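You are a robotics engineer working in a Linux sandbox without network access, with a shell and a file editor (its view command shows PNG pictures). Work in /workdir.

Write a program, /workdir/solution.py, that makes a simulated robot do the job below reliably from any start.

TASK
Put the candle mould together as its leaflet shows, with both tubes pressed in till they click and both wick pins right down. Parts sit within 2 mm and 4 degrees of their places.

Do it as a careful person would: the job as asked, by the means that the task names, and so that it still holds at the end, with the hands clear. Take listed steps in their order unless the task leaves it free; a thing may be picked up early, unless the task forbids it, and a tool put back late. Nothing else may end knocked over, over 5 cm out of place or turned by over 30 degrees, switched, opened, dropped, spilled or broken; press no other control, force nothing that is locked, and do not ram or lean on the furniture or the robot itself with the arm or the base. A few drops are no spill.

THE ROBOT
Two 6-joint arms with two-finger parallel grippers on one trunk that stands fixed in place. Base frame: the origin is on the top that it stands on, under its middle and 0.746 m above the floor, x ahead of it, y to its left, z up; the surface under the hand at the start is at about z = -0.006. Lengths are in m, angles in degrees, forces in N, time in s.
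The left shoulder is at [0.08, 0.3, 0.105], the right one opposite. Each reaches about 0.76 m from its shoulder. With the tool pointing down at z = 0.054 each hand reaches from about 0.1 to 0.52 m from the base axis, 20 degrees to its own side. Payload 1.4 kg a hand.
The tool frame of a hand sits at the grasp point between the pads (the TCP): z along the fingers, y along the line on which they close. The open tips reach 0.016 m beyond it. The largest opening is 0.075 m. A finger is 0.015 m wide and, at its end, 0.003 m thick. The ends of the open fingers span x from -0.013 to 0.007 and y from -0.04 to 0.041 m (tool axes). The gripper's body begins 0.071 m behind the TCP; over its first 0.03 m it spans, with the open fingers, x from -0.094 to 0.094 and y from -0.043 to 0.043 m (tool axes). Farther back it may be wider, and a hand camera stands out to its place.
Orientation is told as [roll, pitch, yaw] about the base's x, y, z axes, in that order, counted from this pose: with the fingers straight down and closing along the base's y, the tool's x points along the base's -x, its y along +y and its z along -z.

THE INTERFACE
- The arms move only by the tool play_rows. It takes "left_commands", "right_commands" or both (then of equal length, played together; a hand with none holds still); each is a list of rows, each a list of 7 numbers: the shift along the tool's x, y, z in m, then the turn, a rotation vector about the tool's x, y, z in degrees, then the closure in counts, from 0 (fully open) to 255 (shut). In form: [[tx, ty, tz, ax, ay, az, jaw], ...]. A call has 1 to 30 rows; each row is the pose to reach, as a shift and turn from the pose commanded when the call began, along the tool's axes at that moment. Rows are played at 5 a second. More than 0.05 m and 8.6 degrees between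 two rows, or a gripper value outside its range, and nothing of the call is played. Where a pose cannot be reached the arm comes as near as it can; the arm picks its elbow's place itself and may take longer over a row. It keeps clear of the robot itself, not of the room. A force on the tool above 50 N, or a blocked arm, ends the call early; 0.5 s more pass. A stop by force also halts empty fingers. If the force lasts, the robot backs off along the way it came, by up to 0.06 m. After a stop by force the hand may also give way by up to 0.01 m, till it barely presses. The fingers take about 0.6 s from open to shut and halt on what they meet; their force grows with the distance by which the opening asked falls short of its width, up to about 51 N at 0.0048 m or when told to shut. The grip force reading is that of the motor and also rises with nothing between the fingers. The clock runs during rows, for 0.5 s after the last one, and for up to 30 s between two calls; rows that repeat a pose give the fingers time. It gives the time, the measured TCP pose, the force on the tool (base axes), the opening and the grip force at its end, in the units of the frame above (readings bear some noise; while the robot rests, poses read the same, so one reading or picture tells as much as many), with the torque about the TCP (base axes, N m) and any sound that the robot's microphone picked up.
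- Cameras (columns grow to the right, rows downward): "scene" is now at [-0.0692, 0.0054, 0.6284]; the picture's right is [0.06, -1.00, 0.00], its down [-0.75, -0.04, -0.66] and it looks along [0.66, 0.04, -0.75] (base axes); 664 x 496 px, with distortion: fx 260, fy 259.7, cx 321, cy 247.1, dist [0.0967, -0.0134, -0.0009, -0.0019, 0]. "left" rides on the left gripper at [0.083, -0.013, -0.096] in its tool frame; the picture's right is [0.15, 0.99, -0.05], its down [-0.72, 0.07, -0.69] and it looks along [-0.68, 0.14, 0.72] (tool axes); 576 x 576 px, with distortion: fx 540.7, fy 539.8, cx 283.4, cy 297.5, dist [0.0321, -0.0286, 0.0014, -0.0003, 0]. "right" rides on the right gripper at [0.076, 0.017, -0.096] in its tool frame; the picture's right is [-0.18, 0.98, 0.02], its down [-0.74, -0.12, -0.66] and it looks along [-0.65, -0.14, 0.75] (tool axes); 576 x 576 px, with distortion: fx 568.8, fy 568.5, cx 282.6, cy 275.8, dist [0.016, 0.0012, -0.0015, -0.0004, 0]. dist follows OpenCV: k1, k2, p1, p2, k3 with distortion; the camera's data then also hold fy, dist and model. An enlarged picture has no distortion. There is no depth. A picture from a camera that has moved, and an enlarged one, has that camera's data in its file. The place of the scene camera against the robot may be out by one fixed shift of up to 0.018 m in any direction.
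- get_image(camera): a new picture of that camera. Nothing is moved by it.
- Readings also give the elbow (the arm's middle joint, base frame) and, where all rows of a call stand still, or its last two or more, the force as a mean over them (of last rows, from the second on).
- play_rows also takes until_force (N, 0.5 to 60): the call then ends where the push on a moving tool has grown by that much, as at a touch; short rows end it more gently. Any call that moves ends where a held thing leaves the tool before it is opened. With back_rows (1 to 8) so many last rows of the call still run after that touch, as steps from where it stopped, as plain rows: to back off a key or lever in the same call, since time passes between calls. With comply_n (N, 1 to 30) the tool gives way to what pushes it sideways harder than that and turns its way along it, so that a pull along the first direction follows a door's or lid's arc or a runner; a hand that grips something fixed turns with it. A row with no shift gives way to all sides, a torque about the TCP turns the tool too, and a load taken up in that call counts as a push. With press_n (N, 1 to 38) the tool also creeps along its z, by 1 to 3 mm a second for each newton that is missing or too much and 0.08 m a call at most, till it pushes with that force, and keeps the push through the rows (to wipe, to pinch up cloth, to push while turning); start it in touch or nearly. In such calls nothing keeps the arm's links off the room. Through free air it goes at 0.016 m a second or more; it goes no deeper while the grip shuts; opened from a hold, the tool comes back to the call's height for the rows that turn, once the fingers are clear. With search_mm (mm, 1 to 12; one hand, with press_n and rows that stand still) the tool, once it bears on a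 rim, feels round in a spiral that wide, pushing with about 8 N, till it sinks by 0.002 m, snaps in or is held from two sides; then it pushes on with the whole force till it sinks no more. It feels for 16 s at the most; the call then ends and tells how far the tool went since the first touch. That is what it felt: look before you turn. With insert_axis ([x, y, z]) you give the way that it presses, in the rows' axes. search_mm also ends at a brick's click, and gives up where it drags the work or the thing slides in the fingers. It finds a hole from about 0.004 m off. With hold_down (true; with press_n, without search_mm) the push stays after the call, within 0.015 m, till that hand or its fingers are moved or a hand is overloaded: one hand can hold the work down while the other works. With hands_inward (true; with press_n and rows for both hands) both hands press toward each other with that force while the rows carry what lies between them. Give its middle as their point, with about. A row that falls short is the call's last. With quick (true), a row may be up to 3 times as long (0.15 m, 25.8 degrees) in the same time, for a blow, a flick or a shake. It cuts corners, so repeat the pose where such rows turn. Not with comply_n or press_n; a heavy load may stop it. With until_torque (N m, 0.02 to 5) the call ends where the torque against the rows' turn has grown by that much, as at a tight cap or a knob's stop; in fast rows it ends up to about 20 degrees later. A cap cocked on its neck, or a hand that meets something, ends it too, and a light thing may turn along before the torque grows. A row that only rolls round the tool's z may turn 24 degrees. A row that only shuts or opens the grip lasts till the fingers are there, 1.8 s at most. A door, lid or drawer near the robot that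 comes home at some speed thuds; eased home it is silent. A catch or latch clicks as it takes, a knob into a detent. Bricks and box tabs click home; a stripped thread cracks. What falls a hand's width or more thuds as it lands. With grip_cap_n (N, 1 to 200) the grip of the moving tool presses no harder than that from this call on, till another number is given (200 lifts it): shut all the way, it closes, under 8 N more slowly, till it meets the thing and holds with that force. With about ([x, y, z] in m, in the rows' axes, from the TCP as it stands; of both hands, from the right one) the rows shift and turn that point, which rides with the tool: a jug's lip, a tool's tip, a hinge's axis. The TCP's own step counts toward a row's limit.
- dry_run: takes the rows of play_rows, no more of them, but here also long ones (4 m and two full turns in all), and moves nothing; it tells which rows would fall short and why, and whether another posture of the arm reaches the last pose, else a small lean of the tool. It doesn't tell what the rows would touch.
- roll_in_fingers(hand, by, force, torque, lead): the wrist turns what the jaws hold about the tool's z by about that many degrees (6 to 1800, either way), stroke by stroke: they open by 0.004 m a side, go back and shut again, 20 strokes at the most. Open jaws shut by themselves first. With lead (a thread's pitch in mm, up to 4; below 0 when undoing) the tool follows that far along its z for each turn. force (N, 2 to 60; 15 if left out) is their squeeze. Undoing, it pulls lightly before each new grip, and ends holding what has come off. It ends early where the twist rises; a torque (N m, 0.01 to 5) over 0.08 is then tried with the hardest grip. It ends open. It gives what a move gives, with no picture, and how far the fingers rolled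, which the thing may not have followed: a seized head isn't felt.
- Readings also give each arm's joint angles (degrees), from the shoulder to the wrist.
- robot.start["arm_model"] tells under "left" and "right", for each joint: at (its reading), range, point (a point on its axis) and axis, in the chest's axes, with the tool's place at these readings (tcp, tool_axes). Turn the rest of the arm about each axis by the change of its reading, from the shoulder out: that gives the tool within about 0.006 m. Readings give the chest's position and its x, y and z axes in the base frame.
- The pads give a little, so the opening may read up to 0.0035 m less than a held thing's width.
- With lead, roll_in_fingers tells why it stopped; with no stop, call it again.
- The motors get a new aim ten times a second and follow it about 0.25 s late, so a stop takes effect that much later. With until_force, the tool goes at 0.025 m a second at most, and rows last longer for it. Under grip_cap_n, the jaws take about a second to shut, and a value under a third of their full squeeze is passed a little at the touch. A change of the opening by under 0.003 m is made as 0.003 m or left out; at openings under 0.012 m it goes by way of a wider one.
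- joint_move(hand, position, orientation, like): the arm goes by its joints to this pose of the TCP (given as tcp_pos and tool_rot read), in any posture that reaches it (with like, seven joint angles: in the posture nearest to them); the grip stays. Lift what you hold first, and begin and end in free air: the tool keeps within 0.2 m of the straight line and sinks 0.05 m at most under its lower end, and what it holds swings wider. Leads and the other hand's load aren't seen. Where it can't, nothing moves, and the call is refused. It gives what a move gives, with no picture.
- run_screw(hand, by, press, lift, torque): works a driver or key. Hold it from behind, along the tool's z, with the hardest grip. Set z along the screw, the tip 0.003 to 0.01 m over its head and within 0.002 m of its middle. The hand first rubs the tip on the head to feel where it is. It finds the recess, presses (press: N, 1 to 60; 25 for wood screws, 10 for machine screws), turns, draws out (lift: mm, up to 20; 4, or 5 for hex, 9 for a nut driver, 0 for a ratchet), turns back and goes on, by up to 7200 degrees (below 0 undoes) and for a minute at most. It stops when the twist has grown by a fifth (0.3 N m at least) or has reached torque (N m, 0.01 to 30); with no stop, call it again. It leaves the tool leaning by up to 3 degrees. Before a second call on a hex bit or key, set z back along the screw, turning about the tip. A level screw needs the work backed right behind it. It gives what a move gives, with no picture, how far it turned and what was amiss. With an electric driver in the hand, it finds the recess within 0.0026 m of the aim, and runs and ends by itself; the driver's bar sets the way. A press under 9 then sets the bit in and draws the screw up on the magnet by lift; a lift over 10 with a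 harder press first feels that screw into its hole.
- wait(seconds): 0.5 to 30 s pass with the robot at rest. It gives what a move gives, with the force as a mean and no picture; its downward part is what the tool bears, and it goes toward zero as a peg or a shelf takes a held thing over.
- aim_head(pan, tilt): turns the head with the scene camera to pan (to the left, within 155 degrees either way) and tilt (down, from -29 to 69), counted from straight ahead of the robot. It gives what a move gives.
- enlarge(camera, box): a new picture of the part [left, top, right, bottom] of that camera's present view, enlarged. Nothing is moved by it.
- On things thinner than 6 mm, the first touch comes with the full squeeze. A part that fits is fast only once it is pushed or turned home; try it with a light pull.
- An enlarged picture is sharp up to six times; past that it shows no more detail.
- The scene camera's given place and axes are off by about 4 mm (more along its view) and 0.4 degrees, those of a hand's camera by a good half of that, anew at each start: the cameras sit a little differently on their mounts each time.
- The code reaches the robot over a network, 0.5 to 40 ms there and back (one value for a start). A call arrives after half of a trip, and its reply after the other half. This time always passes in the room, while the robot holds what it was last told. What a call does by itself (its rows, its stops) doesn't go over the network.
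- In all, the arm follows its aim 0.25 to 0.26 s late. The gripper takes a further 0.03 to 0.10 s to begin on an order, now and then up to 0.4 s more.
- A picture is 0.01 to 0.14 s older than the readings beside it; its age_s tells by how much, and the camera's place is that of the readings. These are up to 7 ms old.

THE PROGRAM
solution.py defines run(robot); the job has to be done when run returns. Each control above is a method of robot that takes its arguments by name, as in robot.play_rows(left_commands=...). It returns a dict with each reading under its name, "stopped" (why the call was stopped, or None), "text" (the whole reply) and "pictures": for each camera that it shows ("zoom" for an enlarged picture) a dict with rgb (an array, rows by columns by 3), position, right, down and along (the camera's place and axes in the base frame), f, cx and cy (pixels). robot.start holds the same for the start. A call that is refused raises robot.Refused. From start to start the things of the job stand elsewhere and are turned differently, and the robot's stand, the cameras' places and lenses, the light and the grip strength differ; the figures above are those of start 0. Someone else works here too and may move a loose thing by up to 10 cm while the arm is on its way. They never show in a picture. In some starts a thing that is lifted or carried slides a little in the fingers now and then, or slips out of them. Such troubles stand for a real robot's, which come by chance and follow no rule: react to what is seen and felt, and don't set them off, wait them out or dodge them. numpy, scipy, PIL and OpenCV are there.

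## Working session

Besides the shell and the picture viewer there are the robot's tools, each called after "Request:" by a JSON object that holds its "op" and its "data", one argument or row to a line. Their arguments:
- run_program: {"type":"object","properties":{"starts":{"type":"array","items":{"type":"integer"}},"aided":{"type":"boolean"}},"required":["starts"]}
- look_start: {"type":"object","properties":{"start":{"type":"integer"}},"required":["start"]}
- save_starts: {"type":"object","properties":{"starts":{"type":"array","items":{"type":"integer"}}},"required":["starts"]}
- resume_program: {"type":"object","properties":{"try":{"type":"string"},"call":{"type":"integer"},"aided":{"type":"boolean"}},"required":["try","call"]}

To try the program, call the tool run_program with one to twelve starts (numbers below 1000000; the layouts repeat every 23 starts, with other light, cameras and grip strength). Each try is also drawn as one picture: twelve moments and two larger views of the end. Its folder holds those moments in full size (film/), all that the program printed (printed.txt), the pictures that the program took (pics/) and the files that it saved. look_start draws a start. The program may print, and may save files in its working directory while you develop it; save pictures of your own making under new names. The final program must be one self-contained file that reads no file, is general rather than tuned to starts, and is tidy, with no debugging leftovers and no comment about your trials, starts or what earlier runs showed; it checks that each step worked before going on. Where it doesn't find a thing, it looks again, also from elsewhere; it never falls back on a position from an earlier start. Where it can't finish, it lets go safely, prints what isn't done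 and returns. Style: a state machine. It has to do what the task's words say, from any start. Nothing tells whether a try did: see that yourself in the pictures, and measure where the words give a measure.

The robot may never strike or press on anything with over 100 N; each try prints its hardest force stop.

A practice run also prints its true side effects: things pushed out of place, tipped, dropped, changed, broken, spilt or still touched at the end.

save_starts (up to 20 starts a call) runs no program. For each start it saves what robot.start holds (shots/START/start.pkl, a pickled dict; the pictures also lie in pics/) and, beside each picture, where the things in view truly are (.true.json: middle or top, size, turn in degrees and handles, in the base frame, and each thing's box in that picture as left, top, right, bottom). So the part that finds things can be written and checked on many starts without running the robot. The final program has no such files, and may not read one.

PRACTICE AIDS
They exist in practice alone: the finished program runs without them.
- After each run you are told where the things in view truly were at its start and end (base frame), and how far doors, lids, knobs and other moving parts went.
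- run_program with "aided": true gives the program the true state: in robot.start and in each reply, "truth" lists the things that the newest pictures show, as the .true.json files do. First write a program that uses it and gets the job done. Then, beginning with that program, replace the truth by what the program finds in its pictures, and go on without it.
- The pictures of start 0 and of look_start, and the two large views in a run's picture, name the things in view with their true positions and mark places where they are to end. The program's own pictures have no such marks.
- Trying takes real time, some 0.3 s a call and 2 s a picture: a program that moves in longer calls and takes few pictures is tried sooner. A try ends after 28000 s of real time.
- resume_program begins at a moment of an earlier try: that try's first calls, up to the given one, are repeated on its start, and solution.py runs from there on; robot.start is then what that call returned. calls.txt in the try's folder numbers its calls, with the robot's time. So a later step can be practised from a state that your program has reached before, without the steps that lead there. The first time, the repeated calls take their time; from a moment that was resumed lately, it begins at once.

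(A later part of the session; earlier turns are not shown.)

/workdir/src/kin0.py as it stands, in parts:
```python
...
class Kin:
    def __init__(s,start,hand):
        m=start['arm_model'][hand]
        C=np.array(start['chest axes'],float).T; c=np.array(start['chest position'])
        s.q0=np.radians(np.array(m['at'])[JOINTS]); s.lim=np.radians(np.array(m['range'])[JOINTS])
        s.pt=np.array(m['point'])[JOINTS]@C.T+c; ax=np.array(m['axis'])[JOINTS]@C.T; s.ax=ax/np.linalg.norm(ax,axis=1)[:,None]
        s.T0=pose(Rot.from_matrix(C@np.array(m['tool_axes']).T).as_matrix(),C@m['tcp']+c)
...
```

View /workdir/v/a.jpg

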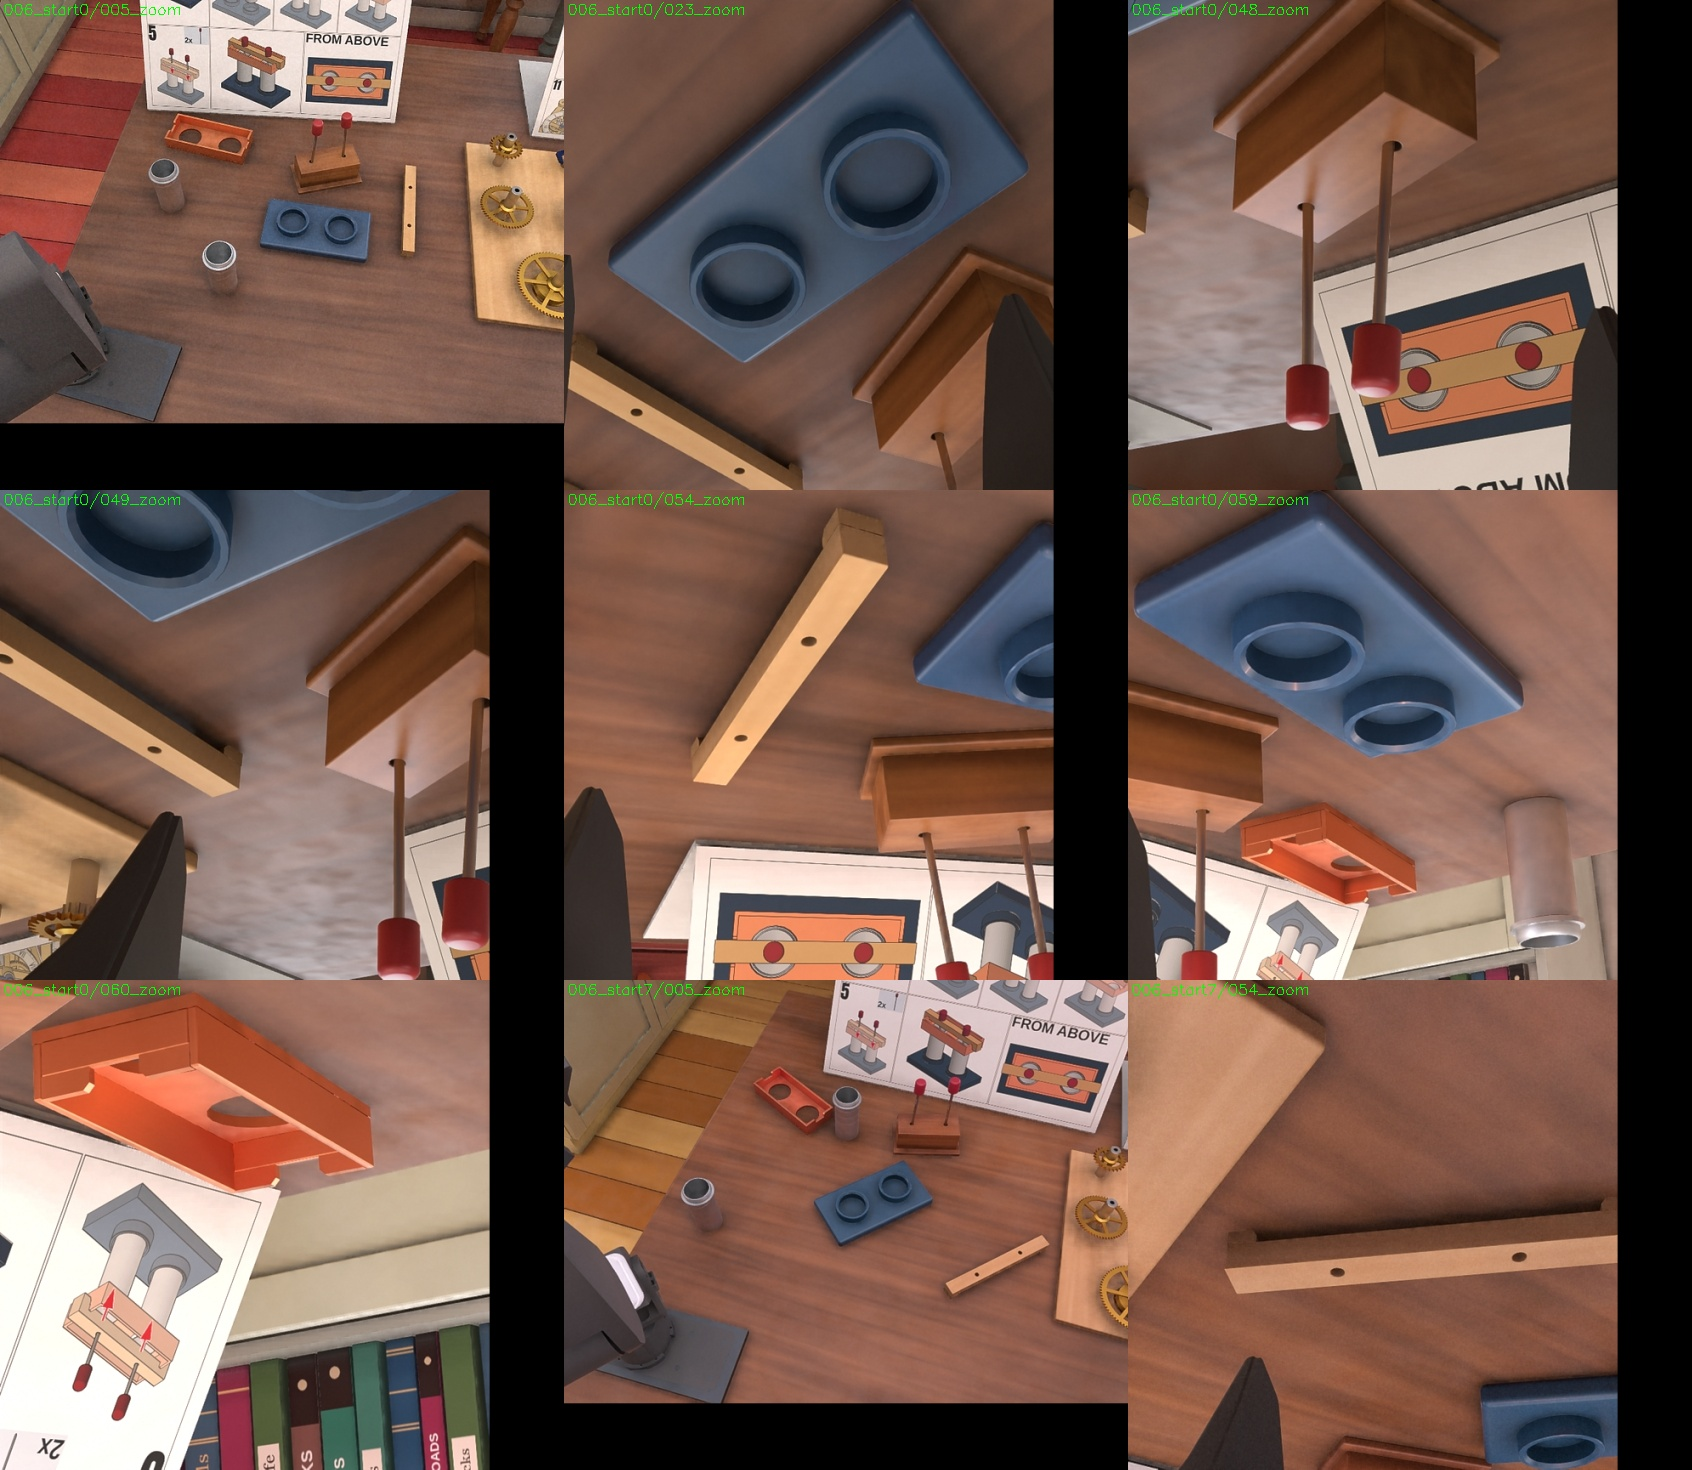

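```bash
cd /workdir; cat > src/a_geom.py <<'E'
import itertools

import cv2
import numpy as np
from scipy.spatial.transform import Rotation

X, Y, Z = np.eye(3)
FINGERS_DOWN = np.diag([-1.0, 1.0, -1.0])


# --------------------------------------------------------------------------
# Poses: 4 x 4 matrices, in millimetres; angles in degrees
# --------------------------------------------------------------------------

def unit(v):
    v = np.asarray(v, float)
    return v / (np.linalg.norm(v, axis=-1, keepdims=True) + 1e-12)


def length(v):
    return float(np.linalg.norm(v))


def turn(vector):
    """The rotation matrix of a rotation vector."""
    return cv2.Rodrigues(np.radians(np.asarray(vector, float)))[0]


def turn_of(R):
    """The rotation vector of a rotation matrix."""
    return Rotation.from_matrix(R[:3, :3]).as_rotvec(degrees=True)


def pose(R=np.eye(3), p=(0, 0, 0)):
    T = np.eye(4)
    T[:3, :3], T[:3, 3] = R, p
    return T


def inverse(T):
    return pose(T[:3, :3].T, -T[:3, :3].T @ T[:3, 3])


def apply(T, points):
    return np.asarray(points, float) @ T[:3, :3].T + T[:3, 3]


def shifted(T, shift):
    return pose(T[:3, :3], T[:3, 3] + shift)


def turned(T, vector, about=None):
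    """T turned by a rotation vector about a point (its own origin if none is given)."""
    about = T[:3, 3] if about is None else about
    R = turn(vector)
    return pose(R, about - R @ about) @ T


def blend(A, B, share):
    """The pose that lies this share of the way from A to B."""
    return shifted(turned(A, share * turn_of(B @ inverse(A))), share * (B[:3, 3] - A[:3, 3]))


def apart(A, B):
    """The distance and the angle between two poses."""
    return length(A[:3, 3] - B[:3, 3]), length(turn_of(A @ inverse(B)))


def swing(a, b):
    """The least rotation vector that takes direction a to direction b."""
    axis = np.cross(a, b)
    return unit(axis) * np.degrees(np.arctan2(length(axis), np.dot(a, b)))


def bearing(v):
    return float(np.degrees(np.arctan2(v[1], v[0])))


def heading(angle):
    return turn(Z * angle)[:, 0]


def flat(v):
    return np.asarray(v, float) * (1, 1, 0)

E
cat > src/b_shape.py <<'E'

# --------------------------------------------------------------------------
# Models of the parts: edges to look for, solids that hide and obstruct
# --------------------------------------------------------------------------

def box_solid(low, high, rounding=0.0):
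    middle = (np.array(low) + high) / 2
    half = (np.array(high) - low) / 2 - rounding

    def distance(p):
        d = np.abs(p - middle) - half
        return np.linalg.norm(np.maximum(d, 0), axis=-1) + np.minimum(d.max(-1), 0) - rounding
    return distance


def rod_solid(x, radius, z0, z1, rounding=0.0):
    def distance(p):
        a = np.hypot(p[..., 0] - x, p[..., 1]) - radius + rounding
        b = np.abs(p[..., 2] - (z0 + z1) / 2) - (z1 - z0) / 2 + rounding
        outside = np.hypot(np.maximum(a, 0), np.maximum(b, 0))
        return outside + np.minimum(np.maximum(a, b), 0) - rounding
    return distance


class Shape:
    """Each edge sample is a row: point, tangent, and the signed radius of a rounded edge,
    whose outline lies that far from the point, square to the line of sight."""

    SPACING = 3.0

    def __init__(self, low, high):
        self.low, self.high = np.array(low, float), np.array(high, float)
        self.edges = np.zeros((0, 7))
        self.solids, self.hollows = [], []

    def add(self, points, tangents, rounding):
        for radius in {rounding, -rounding}:
            rows = np.column_stack([points, tangents, np.full(len(points), radius)])
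            self.edges = np.vstack([self.edges, rows])

    def line(self, a, b, rounding=0.0, spacing=SPACING):
        a, b = np.array(a, float), np.array(b, float)
        n = max(1, round(length(b - a) / spacing))
        shares = (np.arange(n)[:, None] + 0.5) / n
        self.add(a + shares * (b - a), np.tile(unit(b - a), (n, 1)), rounding)

    def path(self, *corners):
        for a, b in zip(corners, corners[1:]):
            self.line(a, b, spacing=2.0)

    def circle(self, x, z, radius, rounding=0.0, n=36):
        out = np.array([heading(a) for a in np.arange(n) * 360 / n])
        self.add(out * radius + (x, 0, z), np.cross(Z, out), rounding)

    def box(self, low, high, rounding=0.0):
        self.solids.append(box_solid(low, high, rounding))
        corners = itertools.product(*zip(np.add(low, rounding), np.subtract(high, rounding)))
        for a, b in itertools.combinations(corners, 2):
            if np.count_nonzero(np.subtract(a, b)) == 1:
                self.line(a, b, rounding)

    def rod(self, x, radius, z0, z1, rounding=0.0, spacing=SPACING):
        self.solids.append(rod_solid(x, radius, z0, z1, rounding))
        self.line((x, 0, z0 + rounding), (x, 0, z1 - rounding), radius, spacing)

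    def distance(self, p):
        d = np.min([solid(p) for solid in self.solids], axis=0)
        for hollow in self.hollows:
            d = np.maximum(d, -hollow(p))
        return d

E
cat > src/dev_models.py <<'E'
DIM=dict(
 foot=dict(L=75,W=40,h=14,H=26,x=33,ro=22,ri=18,rc=19.8,zc=24,rr=2.5),
 tube=dict(r=17.5,ri=16.3,rc=20.8,H=81,c1=74,c0=71),
 pan=dict(L=64,W=28,H=22,t=2.5,f=3,x=33,r=18.5,n=9,n2=11,nz=15,nz2=20),
 bridge=dict(L=76,W=8,H=18,z=6,x=33,r=2.7,l=65,l2=67,lz=2),
 pin=dict(r=1.8,R=7.5,H=120,z=100,rr=2.5,rb=2.5),
 block=dict(L=50,W=28,h=5,l=44,w=18,H=40,x=23,r=2.8),
)
def m_foot(L,W,h,H,x,ro,ri,rc,zc,rr):
    s=Shape((-L,-W,0),(L,W,H)); s.box((-L,-W,0),(L,W,h),rr)
    for a in(-x,x):
        s.rod(a,ro,h,H); s.hollows+= [rod_solid(a,ri,h,H+9),rod_solid(a,rc,zc,H+9)]
        for z,r in((h,ro),(H,ro),(H,rc),(zc,ri),(h,ri)): s.circle(a,z,r)
    return s
def m_tube(r,ri,rc,H,c1,c0):
    s=Shape((-rc,-rc,0),(rc,rc,H)); s.rod(0,r,0,H,spacing=2); s.rod(0,rc,c0,c1); s.hollows.append(rod_solid(0,ri,H-3,H+9))
    for z,a in((0,r),(c0,rc),(c1,rc),(c1,r),(H,r),(H,ri)): s.circle(0,z,a)
    return s
def m_pan(L,W,H,t,f,x,r,n,n2,nz,nz2):
    s=Shape((-L,-W,0),(L,W,H)); s.solids.append(box_solid(s.low,s.high))
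    s.hollows+=[box_solid((t-L,t-W,f),(L-t,W-t,H+9)),box_solid((-L-9,-n,nz),(L+9,n,H+9)),box_solid((-L-9,-n2,nz2),(L+9,n2,H+9))]
    for a in(-1,1):
        s.hollows.append(rod_solid(a*x,r,-9,f+1)); s.circle(a*x,f,r); s.circle(a*x,0,r)
        for (l,w,z) in((L,W,0),(L-t,W-t,f)):
            for zz in(z,H): s.line((-l,a*w,zz),(l,a*w,zz))
            for b in(-1,1):
                s.path(*[(a*l,b*y,zz) for y,zz in((0,z),(w,z),(w,H),(n2,H),(n,nz2),(n,nz),(0,nz))])
    return s
def m_bridge(L,W,H,z,x,r,l,l2,lz):
    s=Shape((-L,-W,0),(L,W,H)); s.solids.append(box_solid(s.low,s.high)); s.hollows+=[box_solid((-l,-20,-9),(l,20,z)),box_solid((-l2,-20,-9),(l2,20,lz))]
    for a in(-1,1):
        s.circle(a*x,H,r,n=20)
        for zz in(0,H): s.line((a*L,-W,zz),(a*L,W,zz),spacing=1.5)
        for b in(-1,1): s.path(*[(a*xx,b*W,zz) for xx,zz in((0,H),(L,H),(L,0),(l2,0),(l,lz),(l,z),(0,z))])
    return s
def m_pin(r,R,H,z,rr,rb):
    s=Shape((-R,-R,0),(R,R,H)); s.rod(0,r,0,z,spacing=2); s.rod(0,R,z,H,rr,spacing=1)
    s.circle(0,H-rr,R-rr,rr); s.circle(0,z+rr,R-rr,rr)
    return s
def m_block(L,W,h,l,w,H,x,r):
    s=Shape((-L,-W,0),(L,W,H)); s.box((-L,-W,0),(L,W,h),1); s.box((-l,-w,h),(l,w,H))
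    return s
MK=dict(foot=m_foot,tube=m_tube,pan=m_pan,bridge=m_bridge,pin=m_pin,block=m_block)
E
cat > src/c_vision.py <<'E'

# --------------------------------------------------------------------------
# Vision: fitting the models' edges to pictures
# --------------------------------------------------------------------------

class Body:
    """Something with a pose: a part, a hand, or the head (which has no shape)."""

    def __init__(self, kind, T, shape=None, size=1.0):
        self.kind, self.T, self.shape, self.size = kind, T, shape, size

    def point(self, p):
        return apply(self.T, np.multiply(p, self.size))

    def middle(self):
        return self.point((self.shape.low + self.shape.high) / 2)

    def corners(self):
        return self.point(list(itertools.product(*zip(self.shape.low, self.shape.high))))

    def distance(self, points):
        return self.shape.distance(apply(inverse(self.T), points) / self.size) * self.size

    def hides(self, points, eye):
        """For each point, whether this body lies between it and the eye."""
        start = apply(inverse(self.T), points) / self.size
        ray = apply(inverse(self.T), eye) / self.size - start
        way = unit(ray) + 1e-9
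        ends = np.array([self.shape.low - start, self.shape.high - start]) / way
        near = np.maximum(ends.min(0).max(1), 0)
        far = np.minimum(ends.max(0).min(1), np.linalg.norm(ray, axis=1) - 25)
        hidden = far > near
        if hidden.any():
            steps = near[hidden, None] + (far - near)[hidden, None] * np.linspace(0, 1, 40) ** 1.5
            samples = start[hidden, None] + steps[..., None] * way[hidden, None]
            hidden[hidden] = self.shape.distance(samples).min(1) < -0.15
        return hidden


def camera_pose(picture):
    axes = np.column_stack([picture["right"], picture["down"], picture["along"]])
    return pose(Rotation.from_matrix(axes).as_matrix(), np.multiply(picture["position"], 1000))


class View:
    """A picture without distortion, from a camera that is mounted on a carrier."""

    def __init__(self, picture, carrier, mount):
        self.carrier, self.mount = carrier, mount
        self.focal = np.array([picture["f"], picture.get("fy", picture["f"])])
        self.centre = np.array([picture["cx"], picture["cy"]])
        self.rgb = np.ascontiguousarray(picture["rgb"])
        if "dist" in picture:
            K = np.vstack([np.column_stack([np.diag(self.focal), self.centre]), Z])
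            maps = cv2.initUndistortRectifyMap(K, np.array(picture["dist"], float), None, K,
                                               self.rgb.shape[1::-1], cv2.CV_32FC1)
            self.rgb = cv2.remap(self.rgb, *maps, cv2.INTER_CUBIC, borderMode=cv2.BORDER_REPLICATE)
        self.extent = np.array(self.rgb.shape[1::-1])
        self.tone = np.log(cv2.GaussianBlur(self.rgb.astype(np.float32), (0, 0), 0.8) + 60)
        self.slopes = [cv2.Scharr(self.tone, -1, 1 - i, i) / 32 for i in (0, 1)]

    def camera(self):
        return self.carrier.T @ self.mount

    def project(self, points):
        p = apply(inverse(self.camera()), points)
        return p[..., :2] / np.maximum(p[..., 2:], 1.0) * self.focal + self.centre

    def ray(self, pixel):
        return self.camera()[:3, :3] @ unit([*((pixel - self.centre) / self.focal), 1])

    def on_level(self, pixel, z):
        eye, ray = self.camera()[:3, 3], self.ray(pixel)
        return eye + ray * (z - eye[2]) / ray[2]

    def inside(self, pixels, border=4):
        return ((pixels > border) & (pixels < self.extent - 1 - border)).all(-1)

    def edge_field(self, blur):
        """Edge strength times the cosine and the sine of twice the edge's direction."""
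        gx, gy = self.slopes
        tensor = np.dstack([(gx * gx - gy * gy).sum(2), 2 * (gx * gy).sum(2)])
        tensor = cv2.GaussianBlur(tensor, (0, 0), 0.8)
        energy = np.linalg.norm(tensor, axis=2, keepdims=True)
        return cv2.GaussianBlur(tensor / (energy + 0.03 ** 2), (0, 0), blur)


def sample(image, pixels):
    grid = pixels.reshape(len(pixels), -1, 2).astype(np.float32)
    values = cv2.remap(image, grid, None, cv2.INTER_LINEAR)
    return values.reshape(*pixels.shape[:-1], -1)


class Outline:
    """The edge samples of one body that one view should show, and the edges found near them."""

    def __init__(self, view, body, others=(), border=4):
        self.view, self.body = view, body
        eye = view.camera()[:3, 3]
        edges = body.shape.edges
        sight = edges[:, :3] - apply(inverse(body.T), eye) / body.size
        across = np.cross(edges[:, 3:6], unit(sight))
        points = edges[:, :3] + unit(across) * edges[:, 6:]
        keep = np.linalg.norm(across, axis=1) > 0.2
        keep &= view.inside(view.project(body.point(points)), border)
        for other in [body] + [b for b in others if b is not body]:
            if keep.any():
                keep[keep] = ~other.hides(body.point(points[keep]), eye)
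        self.points = points[keep]
        self.pixels = self.now()
        ahead = view.project(body.point(self.points + 0.1 * edges[keep, 3:6]))
        self.along = unit(ahead - self.pixels)
        self.normals = self.along[:, ::-1] * (1, -1)
        self.offsets = self.strengths = np.zeros((len(self.points), 1))

    def now(self):
        return self.view.project(self.body.point(self.points))

    def search(self, reach):
        """Notes the clearest edges within reach pixels of each sample, along its normal."""
        if not len(self.points):
            return self
        steps = np.arange(-reach - 1, reach + 2.0)
        grid = (self.pixels[:, None, None] + steps[:, None, None] * self.normals[:, None, None]
                + np.linspace(-2.4, 2.4, 5)[:, None] * self.along[:, None, None])
        gx, gy = (sample(slope, grid).mean(2) for slope in self.view.slopes)
        across, along = (np.linalg.norm(gx * d[:, :1, None] + gy * d[:, 1:, None], axis=2)
                         for d in (self.normals, self.along))
        before, here, after = across[:, :-2], across[:, 1:-1], across[:, 2:]
        clear = np.maximum(here - 1.5 * along[:, 1:-1], 0) * ((here > before) & (here >= after))
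        offsets = steps[1:-1] + (after - before) / np.maximum(2 * (2 * here - before - after), 1e-6)
        best = np.argsort(-clear, axis=1)[:, :6]
        clear = np.take_along_axis(clear, best, 1)
        self.offsets = np.where(clear > 0, np.take_along_axis(offsets, best, 1), 0)
        self.strengths = clear ** 2 / (clear ** 2 + 0.012 ** 2)
        return self

    def misses(self, spread):
        """How far each sample is from its likeliest edge, and the weight of that match."""
        moved = ((self.now() - self.pixels) * self.normals).sum(1)
        miss = self.offsets - moved[:, None]
        weight = self.strengths * np.exp(-0.5 * (miss / spread) ** 2)
        rows, best = np.arange(len(miss)), weight.argmax(1)
        return miss[rows, best], weight[rows, best]

    def pull(self):
        """The samples in the room, and how each one's pixel follows it along its normal."""
        points, camera = self.body.point(self.points), self.view.camera()
        p = apply(inverse(camera), points)
        n = self.normals * self.view.focal / p[:, 2:]
        return points, np.column_stack([n, -(n * p[:, :2]).sum(1) / p[:, 2]]) @ camera[:3, :3].T

    def support(self):
        """The share of the samples that lie on an edge."""
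        return float(self.misses(1.2)[1].sum() / (len(self.points) + 10))


class Fit:
    """Moves bodies and camera carriers, each within its leeway, till the outlines meet the
    pictures' edges. A leeway is the likely error in shift and in turn, in the room's axes."""

    def __init__(self, pairs, leeways, others=()):
        self.pairs, self.others = pairs, others
        self.free = list(leeways)
        self.priors = [body.T for body in self.free]
        spreads = [np.broadcast_to(s, 3) for pair in leeways.values() for s in pair]
        self.stiffness = 1 / np.concatenate(spreads) ** 2

    def drift(self):
        return np.concatenate([[*(body.T[:3, 3] - T[:3, 3]), *turn_of(body.T @ inverse(T))]
                               for body, T in zip(self.free, self.priors)])

    def step(self, outlines, spread):
        H, g = np.diag(self.stiffness), -self.stiffness * self.drift()
        for outline in outlines:
            miss, weight = outline.misses(spread)
            points, pull = outline.pull()
            J = np.zeros((len(points), len(g)))
            for i, body in enumerate(self.free):
                sign = int(body is outline.body) - int(body is outline.view.carrier)
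                lever = np.radians(np.cross(points - body.T[:3, 3], pull))
                J[:, 6 * i:6 * i + 6] = sign * np.hstack([pull, lever])
            weight = weight / (1.5 * min(spread, 6)) ** 2
            H, g = H + J.T * weight @ J, g + J.T @ (weight * miss)
        for body, d in zip(self.free, np.linalg.solve(H, g).reshape(-1, 6)):
            body.T = shifted(turned(body.T, d[3:]), d[:3])

    def outlines(self, border=4):
        return [Outline(view, body, self.others, border) for view, body in self.pairs]

    def refine(self, spreads=(4, 2.8, 2)):
        for stage in (spreads, (1.5, 1.1, 0.9)):
            outlines = [o.search(int(2.5 * stage[0] + 1)) for o in self.outlines()]
            for spread in np.repeat(stage, 3):
                self.step(outlines, spread)
        self.support = {(o.view, o.body): o.support() for o in outlines}
        self.count = {(o.view, o.body): len(o.points) for o in outlines}
        return np.average(list(self.support.values()), weights=np.add(list(self.count.values()), 1))

    def guesses(self, view, bodies, reach, twist, zoom, count):
        """Slides, twists and zooms these bodies' outlines as one over a picture, and yields
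        them drawn to each of the best places."""
        outlines = [Outline(view, body, self.others, -reach / 2) for body in bodies]
        pixels = np.vstack([o.pixels for o in outlines]) @ (1, 1j)
        if len(pixels) < 10:
            return
        normals = np.vstack([o.normals for o in outlines]) @ (1, 1j)
        shrink = 3 if reach > 45 else 2
        n, pad = int(reach / shrink) + 1, int(2.5 * reach / shrink) + 40
        field = view.edge_field(0.7 * shrink)[::shrink, ::shrink]
        field = cv2.copyMakeBorder(field, pad, pad, pad, pad, cv2.BORDER_CONSTANT)
        middle, found = pixels.mean(), []
        stride = 2.2 * shrink / np.abs(pixels - middle).max()
        grids = [np.arange(-int(r / stride + 0.5), int(r / stride + 0.5) + 1) * stride
                 for r in (zoom, np.radians(twist))]
        offsets = np.arange(-n, n + 1) * shrink
        remote = 0.02 * (offsets[:, None] ** 2 + offsets ** 2) / reach ** 2
        for grow, angle in itertools.product(*grids):
            moved = middle + (pixels - middle) * np.exp(grow + 1j * angle)
            cells = np.rint(np.column_stack([moved.imag, moved.real]) / shrink).astype(int) + pad
            cells = np.clip(cells, n, np.array(field.shape[:2]) - n - 1)
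            low, high = cells.min(0), cells.max(0) + 1
            doubled = (normals * np.exp(1j * angle)) ** 2 / len(cells)
            stamp = np.zeros((*(high - low), 2), np.float32)
            np.add.at(stamp, tuple((cells - low).T), np.column_stack([doubled.real, doubled.imag]))
            window = field[low[0] - n:high[0] + n, low[1] - n:high[1] + n]
            scores = cv2.matchTemplate(window, stamp, cv2.TM_CCORR) - remote
            for score, row, column in peaks(scores, count, 3):
                found.append((score, moved + offsets[column] + 1j * offsets[row]))
        taken = []
        for _, moved in sorted(found, key=lambda f: -f[0]):
            if len(taken) < count and all(np.abs(moved - t).mean() > 3 * shrink for t in taken):
                taken.append(moved)
                wanted = ((moved - pixels) * normals.conj()).real[:, None]
                cuts = np.cumsum([len(o.points) for o in outlines])
                for o, part in zip(outlines, np.split(wanted, cuts)):
                    o.offsets, o.strengths = part, np.ones_like(part)
                yield outlines

    def acquire(self, view, bodies, reach, twist=0.0, zoom=0.0, count=3):
        """Like refine, from the best of several rough matches in one view."""
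        start = [body.T for body in self.free]
        best = (-1.0, start)
        for outlines in self.guesses(view, bodies, reach, twist, zoom, count):
            self.place(start)
            for _ in range(4):
                self.step(outlines, 1000)
            score = self.refine() - 0.001 * (self.stiffness * self.drift() ** 2).sum()
            best = max(best, (score, [body.T for body in self.free]), key=lambda b: b[0])
        self.place(best[1])
        return self.refine((1.5,))

    def place(self, poses):
        for body, T in zip(self.free, poses):
            body.T = T


def peaks(scores, count, radius):
    """The highest local maxima of a map, as (score, row, column)."""
    scores = scores.astype(np.float32)
    rows, columns = np.nonzero(scores >= cv2.dilate(scores, np.ones((2 * radius + 1,) * 2)))
    order = np.argsort(-scores[rows, columns])[:count]
    return [(float(scores[r, c]), r, c) for r, c in zip(rows[order], columns[order])]

E
cat > src/dev_draw.py <<'E'
def draw(view,bodies,others=(),up=2,crop=True,text=''):
    im=cv2.resize(view.rgb[...,::-1],None,fx=up,fy=up,interpolation=cv2.INTER_CUBIC); P=[]
    for b in bodies:
        o=Outline(view,b,others).search(4)
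        if not len(o.points): continue
        m,w=o.misses(1.2); P.append(o.pixels)
        for p,ww in zip(o.pixels,w):
            cv2.circle(im,tuple(np.rint(((p+0.5)*up-0.5)*4).astype(int)),4 if up>1 else 3,(0,255,0) if ww>0.4 else (255,0,255),-1,cv2.LINE_AA,2)
    if crop and P:
        P=np.vstack(P); lo=np.maximum(P.min(0)-20,0).astype(int)*up; hi=(P.max(0)+20).astype(int)*up
        im=np.ascontiguousarray(im[lo[1]:hi[1],lo[0]:hi[0]])
    cv2.putText(im,text,(3,14),0,0.5,(0,255,255),1)
    return im
def sheet(ims,path,n=3,W=600,H=480):
    o=[]
    for i in ims:
        k=min(W/i.shape[1],H/i.shape[0]); i=cv2.resize(i,(max(1,int(i.shape[1]*k)),max(1,int(i.shape[0]*k))),interpolation=cv2.INTER_AREA if k<1 else cv2.INTER_CUBIC)
        c=np.zeros((H,W,3),np.uint8);c[:i.shape[0],:i.shape[1]]=i;o.append(c)
    while len(o)%n:o.append(np.zeros_like(o[0]))
    cv2.imwrite(path,np.vstack([np.hstack(o[i:i+n]) for i in range(0,len(o),n)]))
E
cat > t_geo.py <<'E'
import pickle,sys,time
for f in('a_geom','b_shape','dev_models','c_vision','dev_draw'): exec(open(f'src/{f}.py').read())
np.set_printoptions(precision=2,suppress=True,linewidth=150)
NAMES={'candle mould foot':'foot','copper pouring pan':'pan','wooden wick bridge':'bridge','tin mould tube':'tube','wick pin':'pin','wick pin block':'block'}
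def rp(r,h): return pose(Rotation.from_euler('xyz',r[h+'_tool_rot'],degrees=True).as_matrix()@FINGERS_DOWN,np.multiply(r[h+'_tcp_pos'],1000))
def load(run,verbose=True):
    tr,st,data=pickle.load(open(f'runs/{run}/geo.pkl','rb'))
    s=(tr['candle mould foot'][0]['size'][0]+tr['copper pouring pan'][0]['size'][0]+tr['wooden wick bridge'][0]['size'][0]+tr['wick pin'][0]['size'][2])/0.55
    bodies=[]
    for n,k in NAMES.items():
        for t in tr.get(n,[]):
            bodies.append(Body(k,pose(turn(Z*(t['yaw']+90*(k=='block'))),[t['centre'][0]*1000,t['centre'][1]*1000,t['foot_top_z'][0]*1000]),MK[k](**DIM[k]),s))
    head=Body('head',camera_pose(data[0][2]))
    sv=[View(p,head,np.eye(4)) for tag,c,p,r in data if c=='scene'][1:]
    T0=head.T
    f=Fit([(sv[0],b) for b in bodies],{head:(12,0.4)},bodies); a=f.acquire(sv[0],bodies,30,0,0.03)
    lee={b:((0.5,0.5,0.2),(0.02,0.02,0.5)) if b.kind!='pin' else ((3,3,1),(3,3,0.1)) for b in bodies}
    pairs=[(v,b) for v in sv[1:] for b in bodies]
    f=Fit(pairs,{head:(2,0.2),**lee},bodies); b=f.refine()
    if verbose: print(run,s,a,b,head.T[:3,3]-T0[:3,3],turn_of(head.T@inverse(T0)))
    views=[(tag,v) for v,(tag,_,_,_) in zip(sv[1:],data[2:])]
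    for tag,c,p,r in data:
        if c=='scene':continue
        T=rp(r,c)
        if tag.endswith('full'):
            hand=Body('hand',T); v=View(p,hand,inverse(T)@camera_pose(p)); hand.read=T; hand.q=np.array(r[c+'_joint angles'])[[0,1,3,4,5,6]]; hand.side=c
            t=time.time();f=Fit([(v,b) for b in bodies],{hand:(6,3)},bodies); a=f.acquire(v,bodies,80,6,0.05)
            if verbose: print(c,tag,'%.2f %.1fs'%(a,time.time()-t),hand.q,'dp',hand.T[:3,3]-T[:3,3],'tool',(inverse(T)@hand.T)[:3,3],turn_of(inverse(T)@hand.T))
        else: v=View(p,hand,v.mount)
        views.append((tag,v))
    return bodies,views,head,st
if __name__=='__main__':
  for run in('006_start7','006_start0'):
    bodies,views,head,st=load(run)
  ims=[draw(v,[b for b in bodies if b.kind==NAMES.get(tag,tag) or (b.kind=='block' and 'pin' in tag)],bodies) for tag,v in views if not tag.endswith('full')]
  sheet(ims[:12],'v/a.jpg',4,480,420)
E
python3 t_geo.py
```

```text
006_start7 0.96 0.7012038025043394 0.6471970807337694 [  7.12   6.51 -10.42] [-0.08  0.23 -0.22]
left pan_full 0.54 0.5s [  5.7   9.9  86.8  77.8  90.  -40.9] dp [-1.63 -2.58 -3.96] tool [-0.47 -3.2   3.81] [ 3.32  0.11 -4.35]
left tube_full 0.51 0.5s [ 27.9 -11.7 108.6  63.6  92.2   6.2] dp [ 0.18  3.29 -3.62] tool [2.19 3.13 3.07] [ 1.92  3.14 -3.73]
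left foot_full 0.57 0.7s [44.9 -0.5 98.7 78.7 90.3  5.6] dp [ 0.27  5.46 -2.39] tool [3.37 4.4  2.21] [ 1.71  2.92 -4.26]
left foot_full 0.54 0.7s [ 35.6 -13.2 110.   73.5  89.8 -54. ] dp [-3.69  3.17 -5.78] tool [ 3.74 -4.39  4.87] [ 3.79 -0.21 -3.99]
left foot_full 0.57 0.8s [ 49.6  -3.2 101.6  72.   91.4  59.6] dp [ 1.91 11.04 -1.96] tool [-3.66 10.73  0.95] [-1.33  3.3  -3.66]
left foot_full 0.59 0.7s [ 53.4 -32.5 121.   72.2  94.4  13.4] dp [-0.1   6.76 -4.12] tool [5.48 5.19 2.37] [ 1.32  3.44 -3.71]
left foot_full 0.66 0.5s [  28.6  -15.4  114.1   66.7   87.2 -100.7] dp [-5.5   4.62 -9.67] tool [ 0.05 -9.41  7.52] [ 2.26 -2.98 -4.07]
left foot_full 0.56 0.5s [ 29.5 -21.4 114.7  73.9  81.9 -34.2] dp [-3.06  2.19 -3.35] tool [ 4.04 -1.86  2.36] [ 3.13  0.95 -4.58]
left foot_full 0.55 0.7s [ 62.7 -12.2 108.5  73.8 101.   47. ] dp [ 2.55  9.56 -4.77] tool [1.19 9.89 4.63] [-1.02  3.68 -3.5 ]
left pin_full 0.63 0.4s [ 38.4 -10.8 109.5  53.2  93.    5.3] dp [-0.89  4.98 -6.37] tool [6.03 3.72 3.99] [ 1.82  2.92 -3.4 ]
right bridge_full 0.69 0.6s [ 58.5 -29.4 127.3  57.3  94.5   9.9] dp [  6.61 -11.68  -9.68] tool [  7.88 -12.78   6.97] [ 1.66  2.68 -0.85]
right foot_full 0.56 0.7s [ 55.3  -4.1 109.3  45.9  81.7 -14.6] dp [  4.02 -10.26 -10.21] tool [12.49 -6.98  4.58] [ 0.52  3.53 -0.21]
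right foot_full 0.56 0.6s [60.2 32.2 55.4 79.8 90.5 33. ] dp [  5.76 -11.22  -7.77] tool [  1.3  -13.39   6.18] [2.91 2.16 0.05]
right foot_full 0.50 0.7s [ 61.4  16.1  80.3  69.5  91.1 -35.4] dp [  9.21 -10.39  -7.35] tool [12.68 -6.87  6.22] [-1.29  3.72 -0.55]
right foot_full 0.55 0.7s [ 58.7  25.1  66.3  77.   86.4 -18.3] dp [  6.05 -10.44  -6.98] tool [10.15 -8.16  4.97] [-0.02  3.63 -0.4 ]
right foot_full 0.56 0.8s [68.2 19.2 76.1 68.1 99.9 29.5] dp [  9.01 -11.93  -9.77] tool [  3.26 -14.92   9.26] [ 2.56  2.41 -0.72]
006_start0 0.94 0.7196287880033017 0.6558572381225862 [ 1.38  3.94 -7.3 ] [-0.34 -0.01  0.06]
left pan_full 0.50 0.5s [  5.6   2.7  95.5  76.8  89.4 -40.2] dp [ 0.65 -0.06  3.04] tool [-0.71  0.57 -2.97] [-1.73 -0.7   0.68]
left tube_full 0.61 0.4s [ 17.2 -42.  124.3  77.4  93.6  10.9] dp [-0.81  0.11  3.44] tool [-0.45  0.   -3.51] [-0.54 -2.67  0.68]
left foot_full 0.57 0.5s [47.5  2.9 94.9 79.2 90.6  4.6] dp [ 0.48 -4.32 -0.53] tool [-3.25 -2.84  0.69] [-1.56 -1.85  0.77]
left foot_full 0.58 0.6s [ 41.7  -9.5 107.3  72.6  89.9 -51.7] dp [-0.92 -5.42  2.52] tool [-5.7 -0.3 -2. ] [-1.85  0.01  1.04]
left foot_full 0.47 0.7s [ 50.5  -2.2 100.5  72.   91.1  57.1] dp [-0.85 -3.44 -0.12] tool [ 1.27 -3.28  0.42] [ 0.34 -2.38  0.69]
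left foot_full 0.68 0.5s [ 52.5 -27.9 119.2  69.2  92.5   8.9] dp [-0.48 -5.29  1.73] tool [-3.65 -4.2  -0.48] [-1.21 -1.83  0.8 ]
left foot_full 0.55 0.6s [ 36.  -14.3 112.8  66.9  88.5 -97. ] dp [-1.66 -5.03  4.34] tool [-4.78  3.27 -3.65] [-1.19  1.25  1.43]
left foot_full 0.55 0.6s [ 34.9 -16.9 112.3  72.5  82.  -32.9] dp [ 1.11 -6.43 -2.07] tool [-5.67 -1.32  3.61] [-2.4  -0.92  1.24]
left foot_full 0.68 0.6s [ 61.9 -10.2 106.8  72.4  99.8  42.3] dp [-1.99 -4.76  0.32] tool [ 0.28 -5.15 -0.38] [-0.1  -2.23  0.67]
left pin_full 0.66 0.6s [ 36.9 -18.5 115.2  55.6  92.6   5. ] dp [-1.02 -2.58  3.19] tool [-1.9  -2.74 -2.6 ] [-1.02 -1.96  1.15]
right bridge_full 0.57 0.5s [ 44.  -16.5 119.7  51.7  91.    3.1] dp [-5.21  8.42  4.57] tool [-3.32  9.8  -3.42] [-0.79 -4.02  0.  ]
right foot_full 0.56 0.6s [ 47.4 -17.6 120.   50.5  78.5 -21.6] dp [-2.31  9.19  3.94] tool [-8.91  5.05  0.47] [ 0.82 -4.24 -0.97]
right foot_full 0.60 0.8s [61.2 16.2 79.5 72.1 90.3 34. ] dp [-8.9  11.46  0.26] tool [ 2.74 14.23  0.89] [-2.12 -2.78  0.13]
right foot_full 0.52 0.7s [ 56.    7.9  90.5  67.1  90.  -41. ] dp [-6.95 13.85  1.81] tool [-14.75   5.07   0.16] [ 2.08 -3.42 -0.1 ]
right foot_full 0.50 0.7s [ 54.5  13.3  83.   72.4  85.7 -22.8] dp [-5.27 12.37 -1.78] tool [-10.34   7.82   3.98] [ 1.06 -4.21 -0.63]
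right foot_full 0.56 0.7s [ 70.6   4.1  94.4  64.9 100.3  31.6] dp [-12.55  12.04   0.62] tool [ 2.27 17.2  -1.4 ] [-2.05 -2.62  0.52]
```

View /workdir/v/a.jpg

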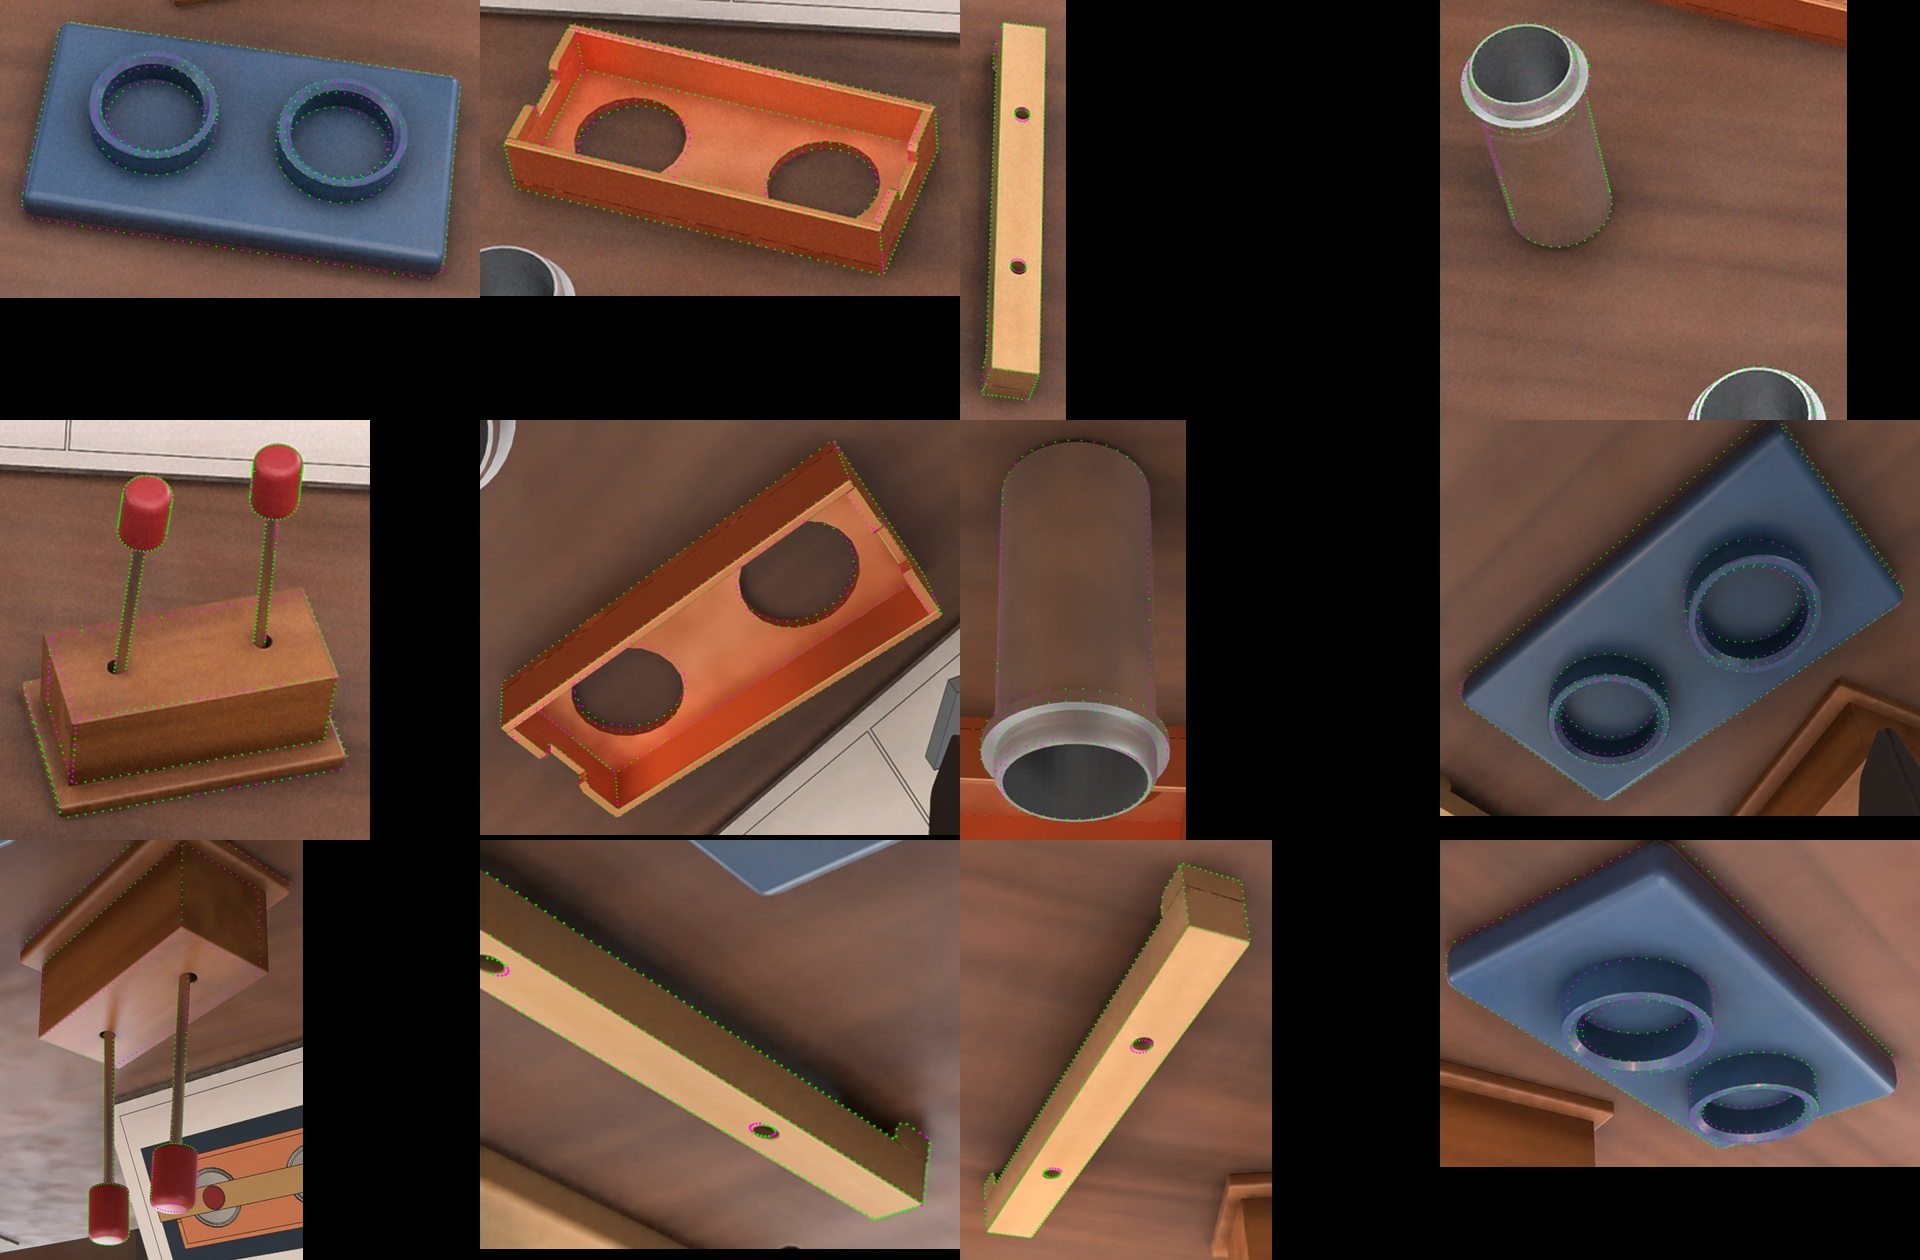

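```bash
cd /workdir; cat > t_dims.py <<'E'
import os; os.environ['OPENBLAS_NUM_THREADS']='1'
from t_geo import *
import t_geo
DIM['foot'].update(x=32,h=14,ro=22,ri=18);DIM['pan']['x']=32;DIM['bridge']['x']=32
def localpts(shape,o):
    eye=o.view.camera()[:3,3];e=shape.edges
    sight=e[:,:3]-apply(inverse(o.body.T),eye)/o.body.size
    return e[:,:3]+unit(np.cross(e[:,3:6],unit(sight)))*e[:,6:]
def dimfit(sets,keys,sched,prior=2.0):
    for spread in sched:
        n=len(keys);Hs=np.eye(n)/prior**2;gs=np.zeros(n);back=[];sup={}
        pert=[MK[k](**{**DIM[k],a:DIM[k][a]+1e-5}) for k,a in keys]
        for f in sets:
            m=len(f.stiffness);H=np.zeros((m+n,m+n));H[:m,:m]=np.diag(f.stiffness);g=np.r_[-f.stiffness*f.drift(),np.zeros(n)]
            for o in f.outlines():
                if not len(o.points):continue
                o.search(int(2.5*spread+2));miss,w=o.misses(spread);P,pull=o.pull();J=np.zeros((len(P),m+n))
                sup.setdefault(o.body.kind,[]).append(o.misses(1.2)[1])
                for i,b in enumerate(f.free):
                    sg=int(b is o.body)-int(b is o.view.carrier)
                    J[:,6*i:6*i+6]=sg*np.hstack([pull,np.radians(np.cross(P-b.T[:3,3],pull))])
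                L0=localpts(o.body.shape,o);idx=np.linalg.norm(L0[None]-o.points[:,None],axis=2).argmin(1)
                for j,(k,a) in enumerate(keys):
                    if k==o.body.kind and len(pert[j].edges)==len(L0):
                        d=(localpts(pert[j],o)-L0)[idx]/1e-5
                        if np.abs(d).max()<10: J[:,m+j]=((d*o.body.size@o.body.T[:3,:3].T)*pull).sum(1)
                w=w/spread**2;H+=J.T*w@J;g+=J.T@(w*miss)
            A=np.linalg.inv(H[:m,:m]);Hs+=H[m:,m:]-H[m:,:m]@A@H[:m,m:];gs+=g[m:]-H[m:,:m]@A@g[:m];back.append((f,A,H[:m,m:],g[:m]))
        d=np.linalg.solve(Hs,gs)
        for (k,a),x in zip(keys,d):DIM[k][a]+=x
        sh={k:MK[k](**DIM[k]) for k in DIM}
        for f,A,B,g in back:
            for b,x in zip(f.free,(A@(g-B@d)).reshape(-1,6)):
                b.T=shifted(turned(b.T,x[3:]),x[:3])
            for v,b in f.pairs: b.shape=sh[b.kind]
    print({k:round(np.concatenate(v).mean(),3) for k,v in sup.items()})
    for k in {k for k,a in keys}:print(k,'=dict(',', '.join('%s=%.2f'%x for x in DIM[k].items()),'),')
if __name__=='__main__':
  sets=[];allv=[]
  for run in('006_start7','006_start0'):
    bodies,views,head,st=load(run,False);allv.append((bodies,views,st))
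    lee={b:((0.4,0.4,0.03),(0.02,0.02,0.5)) if b.kind!='pin' else ((3,3,1),(3,3,0.1)) for b in bodies}
    for tag,v in views: lee[v.carrier]=(5,2)
    sets.append(Fit([(v,b) for t,v in views for b in bodies],lee,bodies))
  keys=[(k,a) for k in DIM for a in DIM[k] if (k,a) not in[('pin','H')]]
  dimfit(sets,keys,[5,4,4,3,3,3,2,2,2,1.5,1.5,1.5,1,1,1,1,0.8,0.8,0.8])
  ims=[draw(v,[b for b in bodies if b.kind==NAMES.get(tag,tag) or (b.kind=='block' and 'pin' in tag)][:3 if 'pin' in tag else 1],bodies) for tag,v in views if not tag.endswith('full')]
  sheet([ims[i] for i in(0,7,11,3,5,12)],'v/a.jpg',3,640,560)
  pickle.dump([(st,[(v.carrier.side,v.carrier.q,v.carrier.read,v.carrier.T) for t,v in views if t.endswith('full')]) for b,views,st in allv],open('handerr.pkl','wb'))
  print([(b.kind,b.T[:3,3]) for b in bodies])
E
time python3 t_dims.py
```

```text
{'foot': np.float64(0.826), 'pan': np.float64(0.728), 'tube': np.float64(0.591), 'block': np.float64(0.78), 'bridge': np.float64(0.825), 'pin': np.float64(0.676)}
tube =dict( r=18.04, ri=15.75, rc=20.90, H=81.00, c1=74.09, c0=71.14 ),
foot =dict( L=74.95, W=39.83, h=13.86, H=24.02, x=34.05, ro=22.49, ri=18.27, rc=18.17, zc=23.75, rr=3.70 ),
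block =dict( L=49.91, W=27.95, h=6.15, l=44.95, w=19.93, H=39.72, x=23.00, r=2.80 ),
pan =dict( L=64.13, W=28.05, H=21.70, t=3.05, f=4.09, x=34.08, r=18.41, n=9.00, n2=10.18, nz=14.56, nz2=20.32 ),
bridge =dict( L=76.00, W=8.07, H=17.79, z=5.97, x=34.00, r=2.45, l=65.00, l2=66.61, lz=2.37 ),
pin =dict( r=1.81, R=7.25, H=120.00, z=99.70, rr=2.33, rb=2.50 ),
[('foot', array([299.58,  72.73,  -5.98])), ('pan', array([413.22, 263.25,  -6.02])), ('bridge', array([363.94, -42.8 ,  -5.99])), ('tube', array([295.2 , 277.89,  -6.01])), ('tube', array([196.07, 168.83,  -6.  ])), ('pin', array([387.67, 102.25,  -0.41])), ('pin', array([409.92,  60.25,  -0.37])), ('block', array([398.88,  81.11,  -6.01]))]
real	1m22.271s
user	1m21.342s
sys	0m0.962s
```

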